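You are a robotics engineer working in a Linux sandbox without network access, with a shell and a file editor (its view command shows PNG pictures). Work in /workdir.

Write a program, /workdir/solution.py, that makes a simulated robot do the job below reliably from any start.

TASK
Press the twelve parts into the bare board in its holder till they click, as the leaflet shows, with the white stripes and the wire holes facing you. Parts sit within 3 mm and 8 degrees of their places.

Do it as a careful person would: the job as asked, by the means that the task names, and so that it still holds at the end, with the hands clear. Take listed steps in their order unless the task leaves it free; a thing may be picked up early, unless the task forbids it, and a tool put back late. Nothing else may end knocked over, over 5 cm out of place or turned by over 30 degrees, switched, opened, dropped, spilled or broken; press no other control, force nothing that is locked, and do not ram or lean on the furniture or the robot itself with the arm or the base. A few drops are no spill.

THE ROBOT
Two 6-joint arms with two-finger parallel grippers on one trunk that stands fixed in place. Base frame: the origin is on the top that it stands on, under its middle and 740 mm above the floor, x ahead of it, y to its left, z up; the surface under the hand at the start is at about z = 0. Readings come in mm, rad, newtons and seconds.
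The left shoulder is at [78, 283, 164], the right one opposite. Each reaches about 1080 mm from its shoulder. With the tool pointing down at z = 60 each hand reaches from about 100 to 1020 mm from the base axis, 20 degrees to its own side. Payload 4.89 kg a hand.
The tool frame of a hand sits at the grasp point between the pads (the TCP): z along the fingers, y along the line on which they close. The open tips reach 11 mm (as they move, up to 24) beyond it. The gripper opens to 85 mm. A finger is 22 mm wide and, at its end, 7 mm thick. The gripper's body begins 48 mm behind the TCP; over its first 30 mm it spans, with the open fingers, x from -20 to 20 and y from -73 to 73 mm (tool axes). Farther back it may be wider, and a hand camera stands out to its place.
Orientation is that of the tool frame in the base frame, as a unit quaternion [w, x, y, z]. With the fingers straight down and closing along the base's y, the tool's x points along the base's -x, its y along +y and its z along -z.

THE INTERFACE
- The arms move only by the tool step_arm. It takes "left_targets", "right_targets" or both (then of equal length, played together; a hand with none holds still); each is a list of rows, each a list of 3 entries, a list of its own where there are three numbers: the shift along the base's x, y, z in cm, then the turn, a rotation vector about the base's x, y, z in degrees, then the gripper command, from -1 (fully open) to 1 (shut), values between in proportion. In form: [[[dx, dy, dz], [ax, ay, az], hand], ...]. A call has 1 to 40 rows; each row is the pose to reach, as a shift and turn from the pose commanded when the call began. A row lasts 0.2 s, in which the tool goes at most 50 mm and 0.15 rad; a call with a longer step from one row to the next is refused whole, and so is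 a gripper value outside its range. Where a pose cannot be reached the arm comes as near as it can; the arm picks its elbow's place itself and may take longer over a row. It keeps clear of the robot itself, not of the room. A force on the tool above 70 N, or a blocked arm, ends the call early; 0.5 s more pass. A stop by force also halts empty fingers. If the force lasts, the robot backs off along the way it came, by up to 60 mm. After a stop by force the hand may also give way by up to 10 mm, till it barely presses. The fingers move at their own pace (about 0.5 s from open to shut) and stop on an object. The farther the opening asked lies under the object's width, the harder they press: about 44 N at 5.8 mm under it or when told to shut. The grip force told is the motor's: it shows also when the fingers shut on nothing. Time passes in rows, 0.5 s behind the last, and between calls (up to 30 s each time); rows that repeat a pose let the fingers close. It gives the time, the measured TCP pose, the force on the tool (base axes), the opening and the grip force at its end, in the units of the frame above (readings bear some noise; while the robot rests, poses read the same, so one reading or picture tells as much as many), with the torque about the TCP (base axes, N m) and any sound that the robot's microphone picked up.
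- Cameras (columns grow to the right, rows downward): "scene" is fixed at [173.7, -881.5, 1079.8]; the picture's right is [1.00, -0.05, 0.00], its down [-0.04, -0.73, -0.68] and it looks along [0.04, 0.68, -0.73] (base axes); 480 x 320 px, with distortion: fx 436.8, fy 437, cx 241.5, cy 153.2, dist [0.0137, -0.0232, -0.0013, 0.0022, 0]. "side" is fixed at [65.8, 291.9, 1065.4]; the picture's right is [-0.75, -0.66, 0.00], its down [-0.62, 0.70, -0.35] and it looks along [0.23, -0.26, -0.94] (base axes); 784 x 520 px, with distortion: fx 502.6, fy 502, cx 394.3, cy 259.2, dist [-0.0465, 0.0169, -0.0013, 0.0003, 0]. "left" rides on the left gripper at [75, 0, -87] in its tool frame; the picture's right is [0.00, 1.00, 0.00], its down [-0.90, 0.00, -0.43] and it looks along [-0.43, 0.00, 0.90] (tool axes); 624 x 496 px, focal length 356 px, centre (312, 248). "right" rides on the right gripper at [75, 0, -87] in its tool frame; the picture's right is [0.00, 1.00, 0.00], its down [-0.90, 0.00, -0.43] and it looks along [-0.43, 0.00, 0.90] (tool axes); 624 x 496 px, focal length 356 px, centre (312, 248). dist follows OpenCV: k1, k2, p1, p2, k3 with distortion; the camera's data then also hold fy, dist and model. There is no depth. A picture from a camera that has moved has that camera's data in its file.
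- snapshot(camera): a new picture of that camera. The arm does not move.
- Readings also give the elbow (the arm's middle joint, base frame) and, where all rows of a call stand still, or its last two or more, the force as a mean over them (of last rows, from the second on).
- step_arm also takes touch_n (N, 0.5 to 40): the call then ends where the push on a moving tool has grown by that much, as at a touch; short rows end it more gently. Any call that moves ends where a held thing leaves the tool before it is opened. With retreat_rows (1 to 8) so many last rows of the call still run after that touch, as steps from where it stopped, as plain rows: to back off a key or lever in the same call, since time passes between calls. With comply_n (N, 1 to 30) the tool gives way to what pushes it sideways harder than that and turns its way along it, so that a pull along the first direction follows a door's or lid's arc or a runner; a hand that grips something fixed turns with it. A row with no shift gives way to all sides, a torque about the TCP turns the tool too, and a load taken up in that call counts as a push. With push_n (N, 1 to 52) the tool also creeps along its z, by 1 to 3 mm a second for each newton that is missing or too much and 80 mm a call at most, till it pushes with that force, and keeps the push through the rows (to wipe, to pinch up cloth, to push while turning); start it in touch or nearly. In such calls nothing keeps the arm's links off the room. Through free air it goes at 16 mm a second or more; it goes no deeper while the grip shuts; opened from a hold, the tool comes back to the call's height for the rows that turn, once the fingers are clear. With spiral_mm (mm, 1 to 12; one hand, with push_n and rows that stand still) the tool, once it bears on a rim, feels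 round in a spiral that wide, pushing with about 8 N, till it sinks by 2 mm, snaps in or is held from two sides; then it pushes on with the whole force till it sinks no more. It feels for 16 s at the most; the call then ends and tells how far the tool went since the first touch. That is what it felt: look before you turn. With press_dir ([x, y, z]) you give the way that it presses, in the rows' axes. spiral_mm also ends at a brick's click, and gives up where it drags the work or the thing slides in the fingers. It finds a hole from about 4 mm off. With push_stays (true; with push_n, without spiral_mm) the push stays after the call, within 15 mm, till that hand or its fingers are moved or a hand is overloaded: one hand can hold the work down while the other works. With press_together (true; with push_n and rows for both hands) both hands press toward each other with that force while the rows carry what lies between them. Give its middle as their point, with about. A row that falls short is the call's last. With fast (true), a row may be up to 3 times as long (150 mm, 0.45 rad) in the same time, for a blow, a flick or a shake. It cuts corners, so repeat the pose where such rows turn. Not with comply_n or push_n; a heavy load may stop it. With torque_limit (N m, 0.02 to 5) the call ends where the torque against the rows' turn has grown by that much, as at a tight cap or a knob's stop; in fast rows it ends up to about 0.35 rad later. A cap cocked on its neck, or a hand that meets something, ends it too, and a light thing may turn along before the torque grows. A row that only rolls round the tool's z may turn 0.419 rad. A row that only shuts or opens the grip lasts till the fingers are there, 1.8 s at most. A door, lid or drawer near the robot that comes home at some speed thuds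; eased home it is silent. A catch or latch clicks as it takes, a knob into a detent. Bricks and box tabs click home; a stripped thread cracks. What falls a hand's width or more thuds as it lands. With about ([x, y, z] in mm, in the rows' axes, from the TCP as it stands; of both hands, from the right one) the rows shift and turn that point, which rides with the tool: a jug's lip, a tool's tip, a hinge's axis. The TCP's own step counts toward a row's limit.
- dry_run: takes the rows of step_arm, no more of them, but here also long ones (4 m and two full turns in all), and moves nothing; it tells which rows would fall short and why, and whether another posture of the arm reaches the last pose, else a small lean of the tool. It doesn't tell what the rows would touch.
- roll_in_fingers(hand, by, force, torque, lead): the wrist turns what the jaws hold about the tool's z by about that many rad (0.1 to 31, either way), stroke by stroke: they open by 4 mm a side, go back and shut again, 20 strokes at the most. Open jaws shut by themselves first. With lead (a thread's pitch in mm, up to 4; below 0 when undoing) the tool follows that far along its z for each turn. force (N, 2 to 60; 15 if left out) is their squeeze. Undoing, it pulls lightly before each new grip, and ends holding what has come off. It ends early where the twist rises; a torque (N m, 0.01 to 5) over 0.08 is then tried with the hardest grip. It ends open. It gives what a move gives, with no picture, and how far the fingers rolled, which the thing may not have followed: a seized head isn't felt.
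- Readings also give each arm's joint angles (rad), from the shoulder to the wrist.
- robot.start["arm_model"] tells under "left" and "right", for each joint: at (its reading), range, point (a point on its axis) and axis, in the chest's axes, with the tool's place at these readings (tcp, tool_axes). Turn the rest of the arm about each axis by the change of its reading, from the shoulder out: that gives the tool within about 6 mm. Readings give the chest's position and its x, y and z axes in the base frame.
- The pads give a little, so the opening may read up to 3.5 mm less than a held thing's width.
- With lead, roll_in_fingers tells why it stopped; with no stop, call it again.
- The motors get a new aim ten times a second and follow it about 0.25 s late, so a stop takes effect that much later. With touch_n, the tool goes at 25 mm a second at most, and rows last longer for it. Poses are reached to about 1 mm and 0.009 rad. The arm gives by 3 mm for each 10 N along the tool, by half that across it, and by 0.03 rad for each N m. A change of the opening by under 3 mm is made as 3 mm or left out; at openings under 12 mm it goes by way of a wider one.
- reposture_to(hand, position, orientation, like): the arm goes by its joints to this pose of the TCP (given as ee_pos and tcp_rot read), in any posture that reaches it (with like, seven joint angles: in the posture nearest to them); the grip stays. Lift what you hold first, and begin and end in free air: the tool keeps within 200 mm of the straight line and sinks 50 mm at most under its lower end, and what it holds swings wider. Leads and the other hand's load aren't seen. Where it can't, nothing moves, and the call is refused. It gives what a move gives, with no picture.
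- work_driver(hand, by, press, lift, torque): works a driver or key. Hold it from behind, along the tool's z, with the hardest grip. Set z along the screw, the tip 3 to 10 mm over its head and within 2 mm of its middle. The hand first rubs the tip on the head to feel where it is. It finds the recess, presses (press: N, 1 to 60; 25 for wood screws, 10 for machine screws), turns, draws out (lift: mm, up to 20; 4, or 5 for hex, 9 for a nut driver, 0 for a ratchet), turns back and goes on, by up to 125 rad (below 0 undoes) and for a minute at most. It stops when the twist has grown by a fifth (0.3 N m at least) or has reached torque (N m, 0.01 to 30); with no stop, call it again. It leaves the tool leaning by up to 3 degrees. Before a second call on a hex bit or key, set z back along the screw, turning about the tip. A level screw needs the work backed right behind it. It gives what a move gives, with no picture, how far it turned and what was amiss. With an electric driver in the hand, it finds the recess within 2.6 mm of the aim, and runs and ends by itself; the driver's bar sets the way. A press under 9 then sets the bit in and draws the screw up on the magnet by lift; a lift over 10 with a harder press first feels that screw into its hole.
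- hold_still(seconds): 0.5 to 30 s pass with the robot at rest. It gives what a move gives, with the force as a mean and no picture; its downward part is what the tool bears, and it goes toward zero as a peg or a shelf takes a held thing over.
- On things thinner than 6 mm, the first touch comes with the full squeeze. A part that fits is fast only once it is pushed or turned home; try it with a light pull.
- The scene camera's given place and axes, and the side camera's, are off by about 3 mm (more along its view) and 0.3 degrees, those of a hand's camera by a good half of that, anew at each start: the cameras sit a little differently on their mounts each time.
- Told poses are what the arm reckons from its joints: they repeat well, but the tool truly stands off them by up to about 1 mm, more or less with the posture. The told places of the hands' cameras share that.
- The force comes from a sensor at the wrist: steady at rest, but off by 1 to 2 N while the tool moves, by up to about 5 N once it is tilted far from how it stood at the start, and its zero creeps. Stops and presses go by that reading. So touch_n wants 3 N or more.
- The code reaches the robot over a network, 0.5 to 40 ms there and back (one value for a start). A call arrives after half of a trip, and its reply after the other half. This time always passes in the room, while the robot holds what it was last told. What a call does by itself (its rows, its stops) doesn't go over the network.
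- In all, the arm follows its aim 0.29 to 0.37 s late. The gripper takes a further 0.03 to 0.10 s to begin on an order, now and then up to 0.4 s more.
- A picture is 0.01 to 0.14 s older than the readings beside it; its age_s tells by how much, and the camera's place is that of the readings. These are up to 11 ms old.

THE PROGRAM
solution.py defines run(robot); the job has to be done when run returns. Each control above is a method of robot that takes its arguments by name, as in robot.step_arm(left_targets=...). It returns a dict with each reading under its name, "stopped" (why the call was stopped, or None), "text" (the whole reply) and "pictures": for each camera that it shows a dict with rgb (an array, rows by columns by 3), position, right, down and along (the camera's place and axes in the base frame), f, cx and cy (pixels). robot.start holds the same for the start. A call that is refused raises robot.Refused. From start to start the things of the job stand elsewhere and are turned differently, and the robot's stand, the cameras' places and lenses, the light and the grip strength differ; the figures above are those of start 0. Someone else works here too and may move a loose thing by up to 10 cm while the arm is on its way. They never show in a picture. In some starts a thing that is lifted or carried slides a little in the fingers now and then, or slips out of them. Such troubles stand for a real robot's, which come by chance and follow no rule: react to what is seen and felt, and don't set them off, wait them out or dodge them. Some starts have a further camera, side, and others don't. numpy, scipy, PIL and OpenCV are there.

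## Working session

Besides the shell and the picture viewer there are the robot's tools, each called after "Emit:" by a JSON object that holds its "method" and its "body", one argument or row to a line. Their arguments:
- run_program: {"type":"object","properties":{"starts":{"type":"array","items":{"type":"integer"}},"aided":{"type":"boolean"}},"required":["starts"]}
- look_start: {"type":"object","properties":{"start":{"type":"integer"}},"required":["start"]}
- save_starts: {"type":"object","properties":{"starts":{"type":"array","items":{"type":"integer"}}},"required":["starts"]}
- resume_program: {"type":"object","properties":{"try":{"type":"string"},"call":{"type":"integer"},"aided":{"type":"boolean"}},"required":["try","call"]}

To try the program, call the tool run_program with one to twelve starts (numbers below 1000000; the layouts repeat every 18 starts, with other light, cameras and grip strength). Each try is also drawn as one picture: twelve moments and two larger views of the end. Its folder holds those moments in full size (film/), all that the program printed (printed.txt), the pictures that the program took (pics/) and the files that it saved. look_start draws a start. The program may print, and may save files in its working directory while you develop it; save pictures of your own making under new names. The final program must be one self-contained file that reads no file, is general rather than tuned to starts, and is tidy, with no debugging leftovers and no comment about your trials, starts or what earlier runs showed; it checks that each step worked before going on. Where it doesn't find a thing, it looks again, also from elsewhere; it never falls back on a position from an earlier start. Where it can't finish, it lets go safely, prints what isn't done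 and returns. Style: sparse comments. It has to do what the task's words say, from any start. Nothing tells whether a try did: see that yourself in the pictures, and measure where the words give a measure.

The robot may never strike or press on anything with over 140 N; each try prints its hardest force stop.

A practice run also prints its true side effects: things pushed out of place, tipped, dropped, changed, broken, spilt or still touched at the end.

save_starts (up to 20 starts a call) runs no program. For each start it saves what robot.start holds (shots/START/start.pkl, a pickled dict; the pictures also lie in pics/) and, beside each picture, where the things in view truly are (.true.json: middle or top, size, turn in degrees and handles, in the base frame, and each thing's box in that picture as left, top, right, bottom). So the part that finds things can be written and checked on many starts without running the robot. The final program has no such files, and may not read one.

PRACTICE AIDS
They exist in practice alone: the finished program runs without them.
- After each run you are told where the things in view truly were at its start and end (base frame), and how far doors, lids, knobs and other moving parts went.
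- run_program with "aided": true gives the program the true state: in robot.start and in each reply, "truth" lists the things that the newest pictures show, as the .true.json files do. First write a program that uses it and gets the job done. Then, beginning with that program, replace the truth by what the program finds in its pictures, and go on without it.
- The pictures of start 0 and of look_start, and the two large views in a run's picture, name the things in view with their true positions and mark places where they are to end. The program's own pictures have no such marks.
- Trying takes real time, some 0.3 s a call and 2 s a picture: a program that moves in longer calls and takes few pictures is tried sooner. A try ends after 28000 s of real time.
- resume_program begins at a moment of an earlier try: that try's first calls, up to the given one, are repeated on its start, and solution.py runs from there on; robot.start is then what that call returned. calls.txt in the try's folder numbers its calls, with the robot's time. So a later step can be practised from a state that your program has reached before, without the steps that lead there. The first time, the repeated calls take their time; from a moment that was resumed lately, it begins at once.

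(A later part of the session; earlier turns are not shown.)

View /workdir/tmp/a.png

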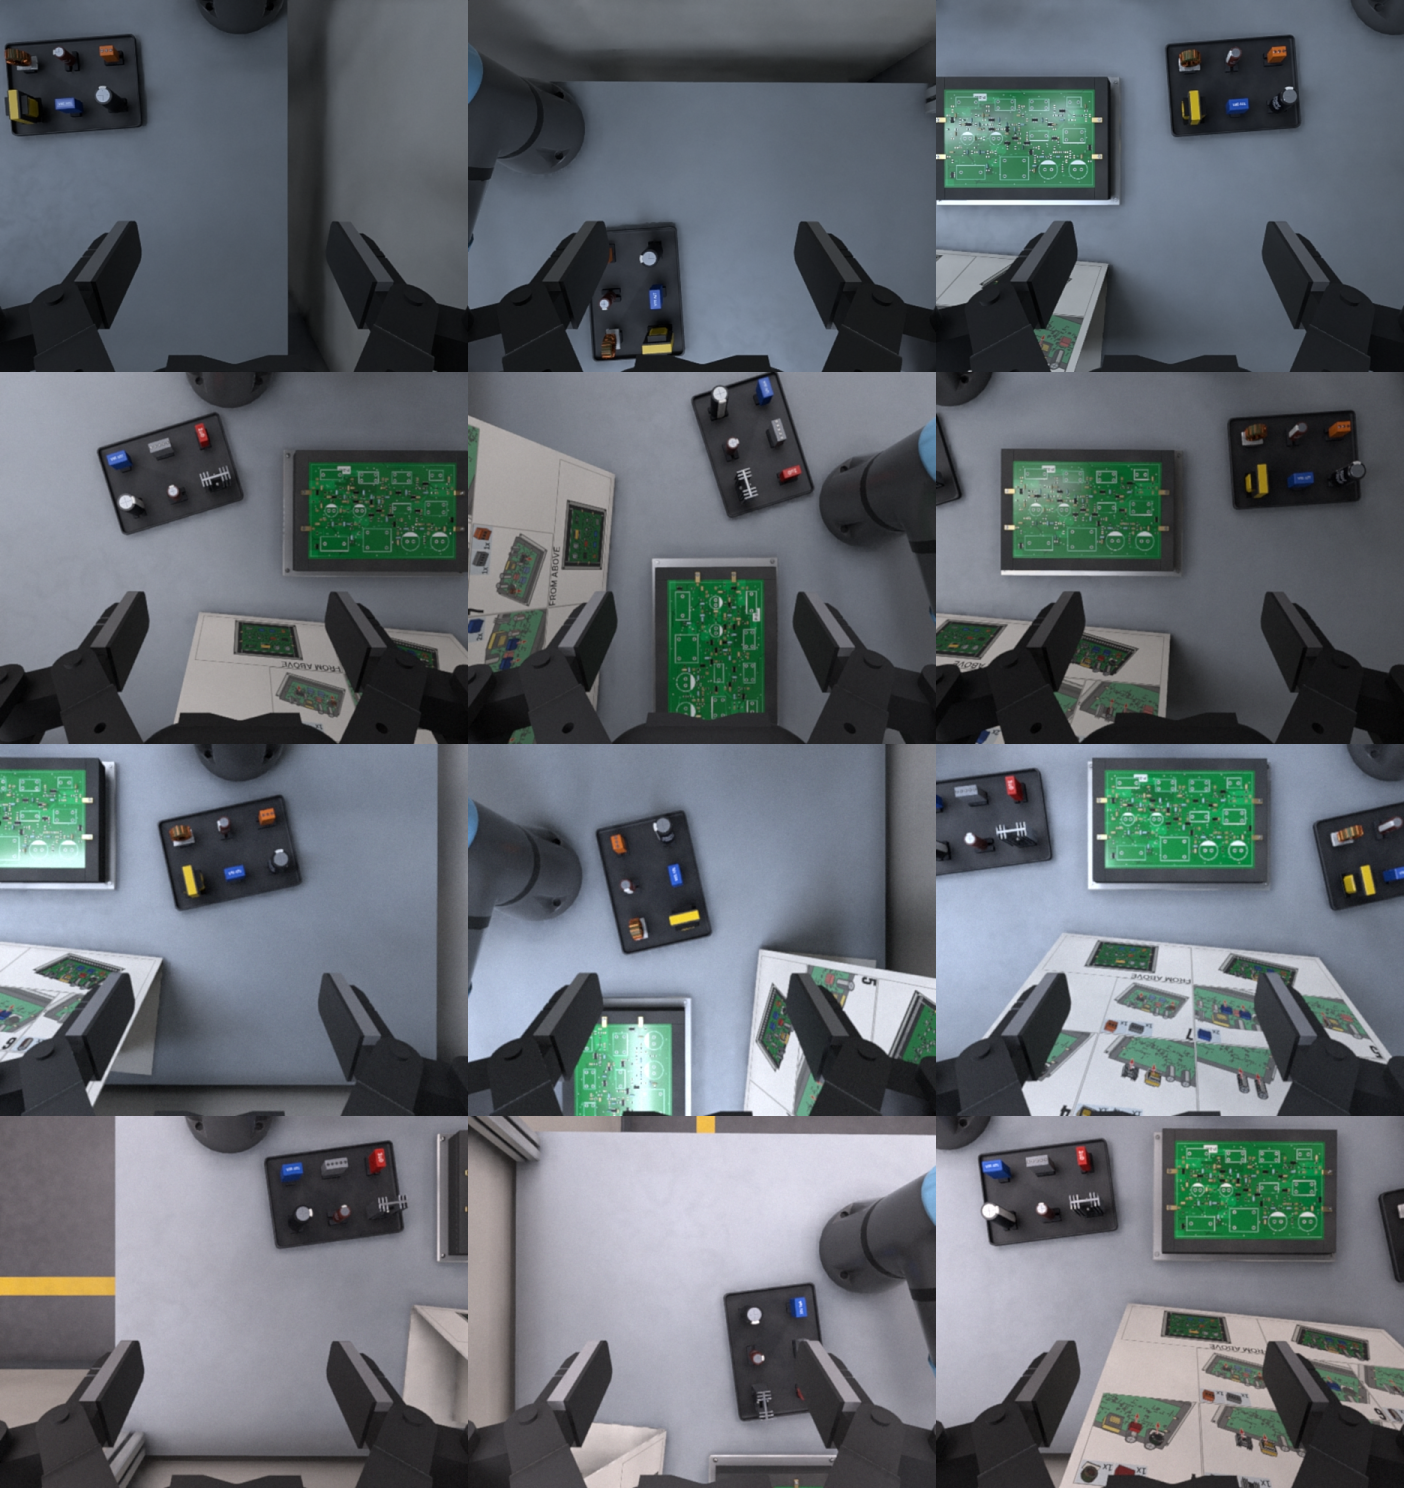

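```bash
cd /workdir; ls; ls src dev tmp | head -100; wc -l src/*.py dev/*.py; cat src/a_geo.py src/b_parts.py src/c_view.py
```

```text
dev
mk.sh
pics
runs
shots
solution.py
src
start0
tmp
dev:
aid.py
base.py
board0.py
e1.py
e2.py
e3.py
load.py
probe.py
stats.py
truth0.py
vis.py

src:
a_geo.py
b_parts.py
c_view.py
d_arm.py
e_bench.py
f_job.py

tmp:
a.png
b.png
plan.py
rel.py
scene0.png
scene1.png
side0.png
side1.png
t.py
t2.py
t3.py
v.py
   87 src/a_geo.py
   26 src/b_parts.py
   97 src/c_view.py
  166 src/d_arm.py
  164 src/e_bench.py
  114 src/f_job.py
   26 dev/aid.py
   48 dev/base.py
   91 dev/board0.py
   22 dev/e1.py
   83 dev/e2.py
   50 dev/e3.py
   24 dev/load.py
   22 dev/probe.py
  105 dev/stats.py
   20 dev/truth0.py
   21 dev/vis.py
 1166 total
"""Press the twelve parts of the mains supply board into their places, in the leaflet's order.

Lengths are in mm. A pose is a 4 x 4 matrix. The board and the parts have x to the right, y to the
back and z up; a part's origin is the middle of its underside.
"""
from collections import namedtuple
from functools import cache

import cv2
import numpy as np
from numpy.linalg import inv, norm
from scipy.optimize import least_squares
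from scipy.spatial import cKDTree
from scipy.spatial.transform import Rotation

BOARD_Z = 30.0
RAIL_Z = 11.0
PIN = 4.5
UP = np.array([0.0, 0.0, 1.0])

# The leaflet's steps 2 to 7: kind of part and its place on the board.
SITES = [('black capacitor', -90, 48), ('black capacitor', -44, 48),
         ('yellow transformer', 8, 46), ('heat sink', 75, 52),
         ('copper choke', -84, -4), ('red film capacitor', -30, -4),
         ('brown capacitor', 36, 0), ('brown capacitor', 80, 0),
         ('blue relay', -30, -52), ('blue relay', 22, -52),
         ('orange terminal block', -84, -56), ('grey terminal block', 80, -56)]


class Trouble(Exception):
    """A step did not work out."""


def pose(p=(0, 0, 0), R=None):
    T = np.eye(4)
    T[:3, 3] = p
    if R is not None:
        T[:3, :3] = R.as_matrix() if isinstance(R, Rotation) else R
    return T


def flat(x, y, z=0.0, degrees=0.0):
    return pose((x, y, z), Rotation.from_euler('z', degrees, degrees=True))


def turn(axis, degrees):
    return pose(R=Rotation.from_euler(axis, degrees, degrees=True))


def twist(v):
    return pose(v[:3], Rotation.from_rotvec(v[3:]))


def apply(T, X):
    return np.asarray(X, float) @ np.swapaxes(T[..., :3, :3], -1, -2) + (T[:3, 3] if T.ndim == 2 else T[..., None, :3, 3])


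def shifted(T, d):
    T = T.copy()
    T[..., :3, 3] += d
    return T


def heading(T):
    return np.degrees(np.arctan2(T[1, 0], T[0, 0]))


def tilt(T):
    return np.degrees(np.arccos(np.clip(T[..., 2, 2], -1, 1)))


def angle(A, B):
    return np.degrees(Rotation.from_matrix(A[:3, :3].T @ B[:3, :3]).magnitude())


def unit(v):
    return v / np.maximum(norm(v, axis=-1, keepdims=True), 1e-9)


def lattice(*axes):
    return np.stack(np.meshgrid(*axes, indexing='ij'), -1).reshape(-1, len(axes)).astype(float)


def span(half, step):
    n = int(half / step + 1e-6)
    return np.arange(-n, n + 1) * step


# ---------------------------------------------------------------- the parts


class Kind:
    """A sort of part. `faces` gives, for a grip along x and along y: width, half length, bottom and top."""

    def __init__(self, size, pins, faces=None, keyed=False, rounded=False):
        self.size, self.keyed, self.rounded = np.array(size, float), keyed, rounded
        w, d, h = size
        self.faces = faces or [(w, d / 2, 0, h), (d, w / 2, 0, h)]
        self.pins = np.unique(lattice([-pins[0], pins[0]], [-pins[1], pins[1]], [0]) + 0.0, axis=0)
        self.middle = np.array([0, 0, h / 2])


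KINDS = {
    'black capacitor': Kind((27, 27, 45), (5, 0), [(27, 2, 1, 44)] * 2, keyed=True, rounded=True),
    'brown capacitor': Kind((18, 18, 28), (4, 0), [(18, 2, 1, 27)] * 2, keyed=True, rounded=True),
    'yellow transformer': Kind((42, 34, 36), (15, 12), [(42, 8.5, 0, 36), (34, 11, 8, 31)]),
    'heat sink': Kind((42, 20, 38), (15, 0)),
    'copper choke': Kind((32, 20, 35), (12, 6), [(30, 7.5, 15, 24), (15, 12, 8, 32)]),
    'red film capacitor': Kind((27, 13, 21), (11, 0)),
    'blue relay': Kind((29, 16, 24), (11, 5)),
    'orange terminal block': Kind((20, 14, 22), (6.6, 0), keyed=True),
    'grey terminal block': Kind((33, 14, 22), (13.2, 0), keyed=True)}
HOLES = np.vstack([KINDS[name].pins + [x, y, 0] for name, x, y in SITES])

# ---------------------------------------------------------------- pictures


class View:
    """A picture from a hand's camera."""

    def __init__(self, picture, arm):
        self.rgb, self.focal, self.arm = picture['rgb'], picture['f'], arm
        self.centre = np.array([picture['cx'], picture['cy']])
        axes = Rotation.from_matrix(np.array([picture['right'], picture['down'], picture['along']]).T)
        self.told = pose(picture['position'], axes)
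        self.tool, self.opening = arm.pose, arm.opening

    @property
    def camera(self):
        return self.told @ self.arm.mount

    def project(self, X, camera=None):
        c = apply(inv(self.camera if camera is None else camera), X)
        return c[..., :2] / np.maximum(c[..., 2:], 1e-3) * self.focal + self.centre

    def plan(self, T, half_x, half_y, step):
        """The picture as it would lie in the plane of T, and that plane's coordinates."""
        U, V = np.meshgrid(span(half_x, step), span(half_y, step))
        q = self.project(apply(T, np.stack([U, V, 0 * U], -1))).astype(np.float32)
        return cv2.remap(self.rgb, q[..., 0], q[..., 1], cv2.INTER_CUBIC).astype(np.float32), U, V


# ---------------------------------------------------------------- the board


def ring_score(view, T, half_x, half_y, step):
    """How much each place in the plane of T looks like a plated hole."""
    image, U, V = view.plan(T, half_x + 2.8, half_y + 2.8, step)
    r = np.hypot(*np.meshgrid(span(2.8, step), span(2.8, step)))
    ring = cv2.GaussianBlur(np.select([r < 1.3, r < 2.2], [0, 1], 0.3).astype(np.float32), (0, 0), 0.34 / step)
    n = len(ring) // 2
    return cv2.matchTemplate(image @ np.float32([0.5, 0.2, 0.3]), ring, cv2.TM_CCOEFF_NORMED), U[n:-n, n:-n], V[n:-n, n:-n]


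def find_holes(view, board, reach):
    holes, pixels = [], []
    for hole in HOLES:
        T = board @ pose(hole)
        m, U, V = ring_score(view, T, reach, reach, 0.2)
        j, i = np.unravel_index(m.argmax(), m.shape)
        if m[j, i] > 0.8 and 0 < i < m.shape[1] - 1 and 0 < j < m.shape[0] - 1:
            du = 0.1 * (m[j, i - 1] - m[j, i + 1]) / (m[j, i - 1] - 2 * m[j, i] + m[j, i + 1])
            dv = 0.1 * (m[j - 1, i] - m[j + 1, i]) / (m[j - 1, i] - 2 * m[j, i] + m[j + 1, i])
            holes.append(hole)
            pixels.append(view.project(apply(T, [U[j, i] + du, V[j, i] + dv, 0])))
    return np.reshape(holes, (-1, 3)), np.reshape(pixels, (-1, 2))


def green_patch(views):
    """The middle of the largest green area at the board's height."""
    green = 0
    for view in views:
        image, U, V = view.plan(flat(300, 0, BOARD_Z), 300, 600, 2.0)
        r, g, b = image.transpose(2, 0, 1)
        green = green | ((g > 1.25 * r + 5) & (g > 1.15 * b + 5)).astype(np.uint8)
    green = cv2.morphologyEx(green, cv2.MORPH_CLOSE, np.ones((5, 5)))
    cover = cv2.blur(green.astype(np.float32), (75, 115), borderType=cv2.BORDER_CONSTANT)
    best = cover > cover.max() - 0.02
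    return np.array([300 + U[best].mean(), V[best].mean(), BOARD_Z]) if cover.max() > 0.25 else None


def match_board(view, near):
    """The board's pose from the pattern of its holes, or None."""
    m, U, V = ring_score(view, pose(near), 170, 200, 0.4)
    peak = (m > 0.75) & (m >= cv2.dilate(m, np.ones((9, 9))))
    rings = np.c_[U[peak], V[peak]] + near[:2]
    best, board = 11, None
    for yaw in range(0, 360 if len(rings) else 0):
        votes = (rings[:, None] - apply(turn('z', yaw), HOLES)[:, :2]).reshape(-1, 2)
        count = cKDTree(votes).query_ball_point(votes, 2.5, return_length=True)
        if count.max() > best:
            best = count.max()
            board = flat(*votes[norm(votes - votes[count.argmax()], axis=1) < 2.5].mean(0), BOARD_Z, yaw)
    return board


def calibrate(views, boards):
    """The board's pose and the error of the camera's mount, from views of one hand turned different ways."""
    seen = [find_holes(view, board, 2.5) for view, board in zip(views, boards)]
    scale = np.array([1, 1, 1, 1 / 300, 1 / 300, 1 / 300])

    def misfit(x):
        board = boards[0] @ flat(x[0], x[1], 0, x[2] / 2)
        terms = [x[3:6] / 2, x[6:9] / 1.5, x[9:] / 0.15]
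        for view, (holes, pixels), own in zip(views, seen, x[9:].reshape(-1, 6)):
            terms.append((view.project(apply(board, holes), view.told @ twist((x[3:9] + own) * scale)) - pixels).ravel() / 0.15)
        return np.concatenate(terms)

    x = least_squares(misfit, np.zeros(9 + 6 * len(views)), loss='soft_l1').x
    return boards[0] @ flat(x[0], x[1], 0, x[2] / 2), twist(x[3:9] * scale)
```

```bash
cd /workdir; cat src/d_arm.py src/e_bench.py
```

```text
# ---------------------------------------------------------------- the arms

DOWN = turn('y', 180)
CAMERA = np.array([75.0, 0.0, -87.0])
CAMERA_LEAN = 25.4
UPPER_ARM, FOREARM, OFFSET, WRIST, TOOL, SHOULDER_Z = 425.0, 392.0, 134.0, 100.0, 242.0, 164.0
# The hand and the camera pole as the robot's own collision check treats them.
HULL = np.array([[0, 0, -5, 20], [0, 0, -90, 50], [78, 0, -101, 17], [0, 51, -31, 21], [0, -51, -31, 21]], float)
POLE = np.array([[41 - 0.28 * z, 0, z, 24] for z in range(40, 900, 30)])


def tip(opening):
    """How far the finger tips reach beyond the TCP."""
    return np.sqrt(57.15 ** 2 - (opening / 2 - 4.9) ** 2) - 32.3


def gripper_balls(opening):
    """The gripper as balls (x, y, z, radius) in the tool frame."""
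    y, z = opening / 2, tip(opening)
    finger = np.vstack([
        np.c_[lattice([-7, 0, 7], [y + 3.5], z - np.array([3.5, 9, 15, 22, 30])), np.full(15, 4.2)],
        np.c_[lattice([-4, 4], [y + 9.5], z - np.array([10.5, 17, 24, 32])), np.full(8, 4.7)],
        [[0, y + 7, z - 45, 14], [0, y + 25, z - 53, 12], [0, y / 2 + 43, z / 2 - 58, 13],
         [0, y / 4 + 52, -82, 14], [0, y / 2 + 10, -52, 20]]])
    body = [[0, 0, -68, 24], [0, 0, -100, 39], [0, 0, -135, 42], [80, 12, -97, 21], [80, -12, -97, 21], [55, 0, -118, 20]]
    return np.vstack([finger, finger * [1, -1, 1, 1], body])


def aiming(point, distance, yaw, pitch):
    """The tool pose whose camera looks at a point, toward `yaw` and `pitch` degrees off the vertical."""
    R = (turn('z', yaw) @ turn('y', CAMERA_LEAN - pitch) @ DOWN)[:3, :3]
    along = R @ [-np.sin(np.radians(CAMERA_LEAN)), 0, np.cos(np.radians(CAMERA_LEAN))]
    return pose(point - distance * along - R @ CAMERA, R)


def ball_gap(A, B):
    a, b = A[..., :3], np.swapaxes(B[..., :3], -1, -2)
    d = np.sqrt(abs(np.einsum('...ij,...ij->...i', a, a)[..., None] + (b * b).sum(-2, keepdims=True) - 2 * a @ b))
    return (d - A[..., 3:] - B[..., None, :, 3]).min((-1, -2))


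class Arm:
    """One arm with its gripper and camera. The left one is reckoned as the right one's mirror image."""

    def __init__(self, robot, side):
        self.robot, self.side = robot, side
        self.mirror = np.diag([1.0, -1.0 if side == 'left' else 1.0, 1.0, 1.0])
        self.base = np.array([*robot.start['arm_model'][side]['point'][0][:2], 0.0])
        self.rest = pose(self.base + [330, 0, 340]) @ DOWN
        self.mount, self.board = np.eye(4), None
        self.asked = 85.0
        self.read(robot.start)

    def read(self, reply):
        w, x, y, z = reply[self.side + '_tcp_rot']
        self.pose = pose(reply[self.side + '_ee_pos'], Rotation.from_quat([x, y, z, w]))
        self.opening = reply[self.side + '_opening']
        self.force = np.array(reply[self.side + '_wrist_force'])

    def posture(self, T):
        """Swing of the base, the wrist's reach, the TCP's height and the three wrist angles."""
        T = self.mirror @ shifted(T, -self.base) @ self.mirror
        W = T[..., :3, 3] - TOOL * T[..., :3, 2]
        reach = np.sqrt(np.maximum(W[..., 0] ** 2 + W[..., 1] ** 2 - OFFSET ** 2, 1.0))
        swing = np.arctan2(W[..., 1], W[..., 0]) - np.arctan2(OFFSET, reach)
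        wrist = Rotation.from_rotvec(-swing[..., None] * UP) * Rotation.from_matrix((T @ DOWN)[..., :3, :3])
        return np.concatenate([np.stack([swing, reach, T[..., 2, 3]], -1), wrist.as_euler('YXZ')], -1)

    def poses(self, S):
        swing = Rotation.from_rotvec(S[:, :1] * UP)
        T = np.tile(np.eye(4), (len(S), 1, 1))
        T[:, :3, :3] = (swing * Rotation.from_euler('YXZ', S[:, 3:])).as_matrix() @ DOWN[:3, :3]
        T[:, :3, 3] = swing.apply(np.c_[S[:, 1], np.full(len(S), OFFSET), S[:, 2]]) + TOOL * T[:, :3, 2]
        T[:, 2, 3] = S[:, 2]
        return shifted(self.mirror @ T @ self.mirror, self.base)

    def links(self, T):
        """For poses T: the room left in the joints (mm, roughly), and balls for the inner and outer links."""
        S = self.posture(T)
        ahead = np.c_[np.cos(S[:, 0]), np.sin(S[:, 0]) * self.mirror[1, 1], 0 * S[:, 0]]
        inward = np.c_[-np.sin(S[:, 0]), np.cos(S[:, 0]) * self.mirror[1, 1], 0 * S[:, 0]]
        tool = T[:, :3, 2]
        W = T[:, :3, 3] - TOOL * tool
        axis = ahead * np.cos(S[:, 3:4]) - UP * np.sin(S[:, 3:4])
        C = W - WRIST * axis - OFFSET * inward
        shoulder = self.base + SHOULDER_Z * UP + 0 * C
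        u, v = ((C - shoulder) * ahead).sum(1), C[:, 2] - SHOULDER_Z
        d = np.hypot(u, v)
        lift = np.arctan2(u, v) - np.arccos(np.clip((UPPER_ARM ** 2 + d ** 2 - FOREARM ** 2) / (2 * UPPER_ARM * d), -1, 1))
        elbow = shoulder + UPPER_ARM * (ahead * np.sin(lift)[:, None] + UP * np.cos(lift)[:, None])
        room = np.min([d - 163, 800 - d, (S[:, 1] - 110), (3.0 - abs(S[:, 5])) * 200, (1.2 - abs(S[:, 4])) * 200,
                       (1.5 - abs(S[:, 3])) * 200, (2.2 - abs(S[:, 0])) * 200, (lift + 1.1) * 200], 0)

        def rod(a, b, radius, n):
            return [np.c_[a + (b - a) * t, np.full(len(T), radius)] for t in np.linspace(0, 1, n)]

        inner = (rod(shoulder - 140 * UP, shoulder + 10 * UP, 97, 4) + rod(shoulder + 70 * inward, shoulder + 145 * inward, 87, 3)
                 + rod(shoulder + 137 * inward, elbow + 137 * inward, 72, 10))
        middle = rod(elbow, elbow + 140 * inward, 62, 3) + rod(elbow, C, 44, 9)
        outer = (rod(C - 10 * inward, C + OFFSET * inward, 43, 4) + rod(C + OFFSET * inward - 12 * axis, W, 43, 3)[:2]
                 + rod(W - 12 * tool, W + 130 * tool, 40, 5))
        return room, np.stack(inner, 1), np.stack(middle, 1), np.stack(outer, 1)

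    def rows(self, path, opening):
        grip = float(np.clip(1 - opening / 42.5, -1, 1))
        rows, last = [], np.zeros(3)
        for T in path:
            v = Rotation.from_matrix(T[:3, :3] @ self.pose[:3, :3].T).as_rotvec(degrees=True)
            last = min(v, v - 360 * unit(v), key=lambda way: norm(way - last))
            rows.append([((T[:3, 3] - self.pose[:3, 3]) / 10).tolist(), last.tolist(), grip])
        return rows

    def sweep(self, A, B, reach=None, step=35.0):
        """Poses from A to B that swing round the arm's base, if so asked with the wrist at `reach` from it."""
        S = self.posture(np.array([A, A, B, B]))
        S[1:3, 1] = reach or S[1:3, 1]

        def at(t):
            return self.poses(np.stack([np.interp(t, range(4), joint) for joint in S.T], 1))

        t = np.linspace(0, 3, 151)
        fine = at(t)
        R = Rotation.from_matrix(fine[:, :3, :3])
        way = np.maximum(norm(np.diff(fine[:, :3, 3], axis=0), axis=1), 260 * (R[1:] * R[:-1].inv()).magnitude())
        way = np.r_[0, np.cumsum(way + 1e-9)]
        return list(at(np.interp(np.linspace(0, way[-1], int(way[-1] / step) + 2)[1:], way, t)))

    def can_follow(self, path, opening):
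        try:
            return 'fall short' not in self.robot.dry_run(**{self.side + '_targets': self.rows(path, opening)})['text']
        except self.robot.Refused:
            return False

    def step(self, rows, **options):
        reply = self.robot.step_arm(**{self.side + '_targets': rows}, **options)
        self.read(reply)
        return reply

    def follow(self, path, opening=None, check=False, **options):
        """Move along a path and settle. Raises Trouble where the move is cut short."""
        self.asked = self.asked if opening is None else opening
        path = list(path) + [path[-1]] * 2
        for part in np.array_split(np.array(path), -(-len(path) // 30)):
            if check and not self.can_follow(part, self.asked):
                raise Trouble(f'the {self.side} arm cannot go that way')
            reply = self.step(self.rows(part, self.asked), **options)
            if reply['stopped']:
                raise Trouble(f"the {self.side} hand {reply['stopped']}")
        if norm(self.pose[:3, 3] - path[-1][:3, 3]) > 4 or angle(self.pose, path[-1]) > 2.5:
            raise Trouble(f'the {self.side} hand did not reach its pose')

    def grip(self, opening):
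        self.asked = opening
        self.step(self.rows([self.pose] * 3, opening))

    def look(self):
        return View(self.robot.snapshot(camera=self.side)['pictures'][self.side], self)


def line(A, B, step=20.0):
    v = Rotation.from_matrix(B[:3, :3] @ A[:3, :3].T).as_rotvec()
    d = B[:3, 3] - A[:3, 3]
    n = int(max(norm(d) / step, norm(v) / 0.1)) + 1
    return [pose(A[:3, 3] + d * t, Rotation.from_rotvec(v * t).as_matrix() @ A[:3, :3]) for t in np.arange(1, n + 1) / n]



# ---------------------------------------------------------------- planning

SLACK = 11.0
HOVER = 17.0
BACK = pose((0, 0, -36))
Box = namedtuple('Box', 'pose half corner', defaults=[0.0])
Plan = namedtuple('Plan', 'cost arm grasp width goal')


def box_gap(balls, boxes):
    """The least distance of each set of balls from the boxes and the bench top, where that is under 60."""
    X, radius = balls[..., :3].reshape(-1, 3), balls[..., 3].ravel()
    gap = X[:, 2] - radius
    for T, half, corner in boxes:
        near = np.flatnonzero(X[:, 2] - radius < T[2, 3] + abs(T[2, :3]) @ half + 60)
        near = near[abs(X[near, 1] - T[1, 3]) - radius[near] < abs(T[1, :3]) @ half + 60]
        q = T[:3, :3].T @ (X[near] - T[:3, 3]).T
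        x, y, z = abs(q[0]) - half[0] + corner, abs(q[1]) - half[1] + corner, abs(q[2]) - half[2]
        side = np.sqrt(np.maximum(x, 0) ** 2 + np.maximum(y, 0) ** 2) + np.minimum(np.maximum(x, y), 0) - corner
        d = np.sqrt(np.maximum(side, 0) ** 2 + np.maximum(z, 0) ** 2) + np.minimum(np.maximum(side, z), 0)
        gap[near] = np.minimum(gap[near], d - radius[near])
    return gap.reshape(balls.shape[:-1]).min(-1)


def placed(T, balls):
    X = apply(T, balls[:, :3])
    return np.concatenate([X, np.broadcast_to(balls[:, 3:], X.shape[:-1] + (1,))], -1)


@cache
def grasps(kind):
    """Tool poses in the part's frame, the widths that they grip, and how poorly they hold."""
    across, back = lattice(span(10, 1), np.arange(0.5, 37)).T
    found = []
    for yaw in range(0, 360, 15 if kind.rounded else 90):
        width, half, low, high = kind.faces[yaw % 180 == 0]
        heights = np.unique(np.maximum([high - 8, high - 14, high - 22], (low + high) / 2 - 2))
        for lean, height, reach in lattice(np.arange(-150, 151, 10), heights, [2, 6, 10]):
            T = pose((0, 0, height)) @ turn('y', lean) @ DOWN
            u, _, z = apply(T, np.c_[across, 0 * across, reach - back]).T
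            on = (abs(u) <= half) & (z >= low) & (z <= high)
            hold = min(on.sum() / min(2 * half + 1, 14), 20)
            if hold >= 8:
                found.append((turn('z', yaw) @ T @ pose((0, 0, reach - tip(width))), width,
                              (20 - hold) ** 2 / 20 + abs(u[on].mean()) * 0.7))
    return tuple(np.array(column) for column in zip(*found))


class Part:
    def __init__(self, name, T):
        self.name, self.kind, self.pose, self.home = name, KINDS[name], T, T
        self.state = 'loose'

    def box(self, T=None):
        half = (self.kind.size + [0, 0, PIN]) / 2
        return Box((self.pose if T is None else T) @ pose((0, 0, half[2] - PIN)), half, half[0] * self.kind.rounded)

    def balls(self):
        half = self.kind.size / 2 - 4
        return np.c_[lattice([-half[0], half[0]], [-half[1], half[1]], [0, half[2] + 2, 2 * half[2] + 4]), np.full(12, 4.5)]


class Bench:
    """What stands where, and how the arms get round it."""

    def __init__(self, arms):
        self.arms, self.parts, self.trays = arms, [], []
        self.board = self.leaflet = None

    def boxes(self, but=None):
        room = flat(210, -180, BOARD_Z, -90) if self.board is None else self.board
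        boxes = [Box(pose((-10, 0, 40)), (95, 45, 42)), Box(turn('y', -15) @ pose((0, 0, 600)), (30, 25, 600)),
                 Box(room @ pose((0, 505, 500)), (1500, 100, 600)), Box(room @ pose((-870, 0, 500)), (100, 1500, 600))]
        if self.leaflet is None:
            boxes.append(Box(pose((600, 0, 135)), (170, 700, 135)))
        else:
            boxes.append(Box(self.leaflet @ pose((0, -96, 0)) @ turn('x', -27) @ pose((0, 45, 148)), (220, 55, 155)))
        if self.board is not None:
            boxes += [Box(self.board @ pose((0, 0, -15)), (136, 96, 15)), Box(self.board @ pose((0, 0, -27)), (152, 98, 3))]
            boxes += [Box(self.board @ pose((x, 0, 0)), (10, 45, 4)) for x in (-119, 119)]
        boxes += [Box(T, (105, 75, RAIL_Z)) for T in self.trays]
        return boxes + [part.box() for part in self.parts if part is not but and part.state in ('loose', 'seated')]

    def arm_room(self, arm, T, parked=False):
        """How far the arm keeps from its joints' limits, itself, the other arm and the things around."""
        room, inner, middle, outer = arm.links(T)
        moving = np.concatenate([outer, placed(T, HULL)], 1)
        other = self.arms[arm is self.arms[0]]
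        at = (other.rest if parked else other.pose)[None]
        fixed, *free = other.links(at)[1:]
        there = np.concatenate([POLE[None], fixed, np.concatenate([*free, placed(at, HULL)], 1) + [0, 0, 0, 25]], 1)
        return np.min([room, ball_gap(inner, moving) - 3, ball_gap(np.concatenate([middle, moving], 1), there) - 6,
                       box_gap(np.concatenate([middle, outer], 1), self.boxes()) - 22], 0)

    def hand_room(self, T, widths, boxes):
        """How far the fingers, shut and open, keep from things at poses T and on the way up from there."""
        room = np.zeros(len(T))
        for width in np.unique(widths):
            at = T[widths == width]
            balls = placed(at, gripper_balls(width + SLACK))
            room[widths == width] = np.min([box_gap(placed(at, gripper_balls(width)[:15] * [1, s, 1, 1]), boxes) for s in (1, -1)] +
                                           [box_gap(balls + [0, 0, up, 0], boxes) for up in (0, 12, 30)], 0)
        return room

    def plans(self, part, start, goals, limit=6):
        """The best ways to take a part from `start` to one of the poses `goals`."""
        G, widths, weak = grasps(part.kind)
        boxes = self.boxes(but=part)
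        keep = (start @ G)[:, 2, 2] < -0.45
        keep &= np.any([(goal @ G)[:, 2, 2] < -0.45 for goal in goals], 0)
        if not keep.any():
            return []
        G, widths, weak = G[keep], widths[keep], weak[keep]

        def strain(T):
            room = self.hand_room(T, widths, boxes)
            lean, roll = 180 - tilt(T), abs(T[:, 2, 1])
            cost = (lean / 16) ** 2 + 2.5 * np.maximum(4 - room, 0) ** 2 + 30 * roll
            cost[(room < 0.8) | (lean > 63) | (roll > 0.45)] = np.inf
            costs = np.full((2, len(T)), np.inf)
            ok = np.isfinite(cost)
            for k, arm in enumerate(self.arms if ok.any() else []):
                room = np.min([self.arm_room(arm, S, True) for S in (T[ok], T[ok] @ BACK, shifted(T[ok], 60 * UP))], 0)
                far = np.maximum(arm.posture(T[ok])[:, 1] - 550, 0)
                costs[k, ok] = np.where(room < -10, np.inf, cost[ok] + (np.maximum(30 - room, 0) / 14) ** 2 + (far / 90) ** 2)
            return costs

        taking = strain(start @ G) + weak
        found = []
        for goal in goals if np.isfinite(taking).any() else []:
            cost = taking + strain(goal @ G)
            for k, arm in enumerate(self.arms):
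                way = abs(arm.posture(goal @ G) - arm.posture(start @ G))
                cost[k] += np.maximum(way[:, 3:].max(1), 2 * way[:, 0])
                for _ in range(limit):
                    i = cost[k].argmin()
                    if np.isfinite(cost[k, i]):
                        found.append(Plan(cost[k, i], arm, G[i], widths[i], goal))
                        cost[k, abs(G[:, :3, :3] - G[i, :3, :3]).max((1, 2)) < 0.01] = np.inf
        return sorted(found, key=lambda plan: plan.cost)

    def route(self, arm, start, goal, opening, load=None):
        """A free path up from `start`, across, and down to `goal`; `load` is a part in the hand."""
        balls = gripper_balls(opening)
        if load is not None:
            balls = np.vstack([balls, placed(inv(load.grasp), load.balls())])
        boxes = self.boxes(but=load)
        ends = np.array([start, goal])
        lowest = placed(ends, balls)[..., 2] - balls[:, 3]
        free = min(10, box_gap(placed(ends, balls), boxes).min() - 0.5)
        room = self.arm_room(arm, ends)
        tight = min(0, room[0], max(room[1], -10)) - 5
        for floor in (45, 65, 92, 130, 200, 290):
            a, b = (shifted(T, UP * max(floor - z.min(), 0)) for T, z in zip(ends, lowest))
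            upright = np.array(line(start, a, 8) + line(b, goal, 8))
            if box_gap(placed(upright, balls), boxes).min() < free or self.arm_room(arm, upright).min() < tight:
                continue
            for reach in (None, 340, 270):
                across = np.array([a, *arm.sweep(a, b, reach, 12)])
                if box_gap(placed(across, balls), boxes).min() > 11 and self.arm_room(arm, across).min() > tight:
                    return line(start, a) + [a] + arm.sweep(a, b, reach) + [b] + line(b, goal)
        return None
```

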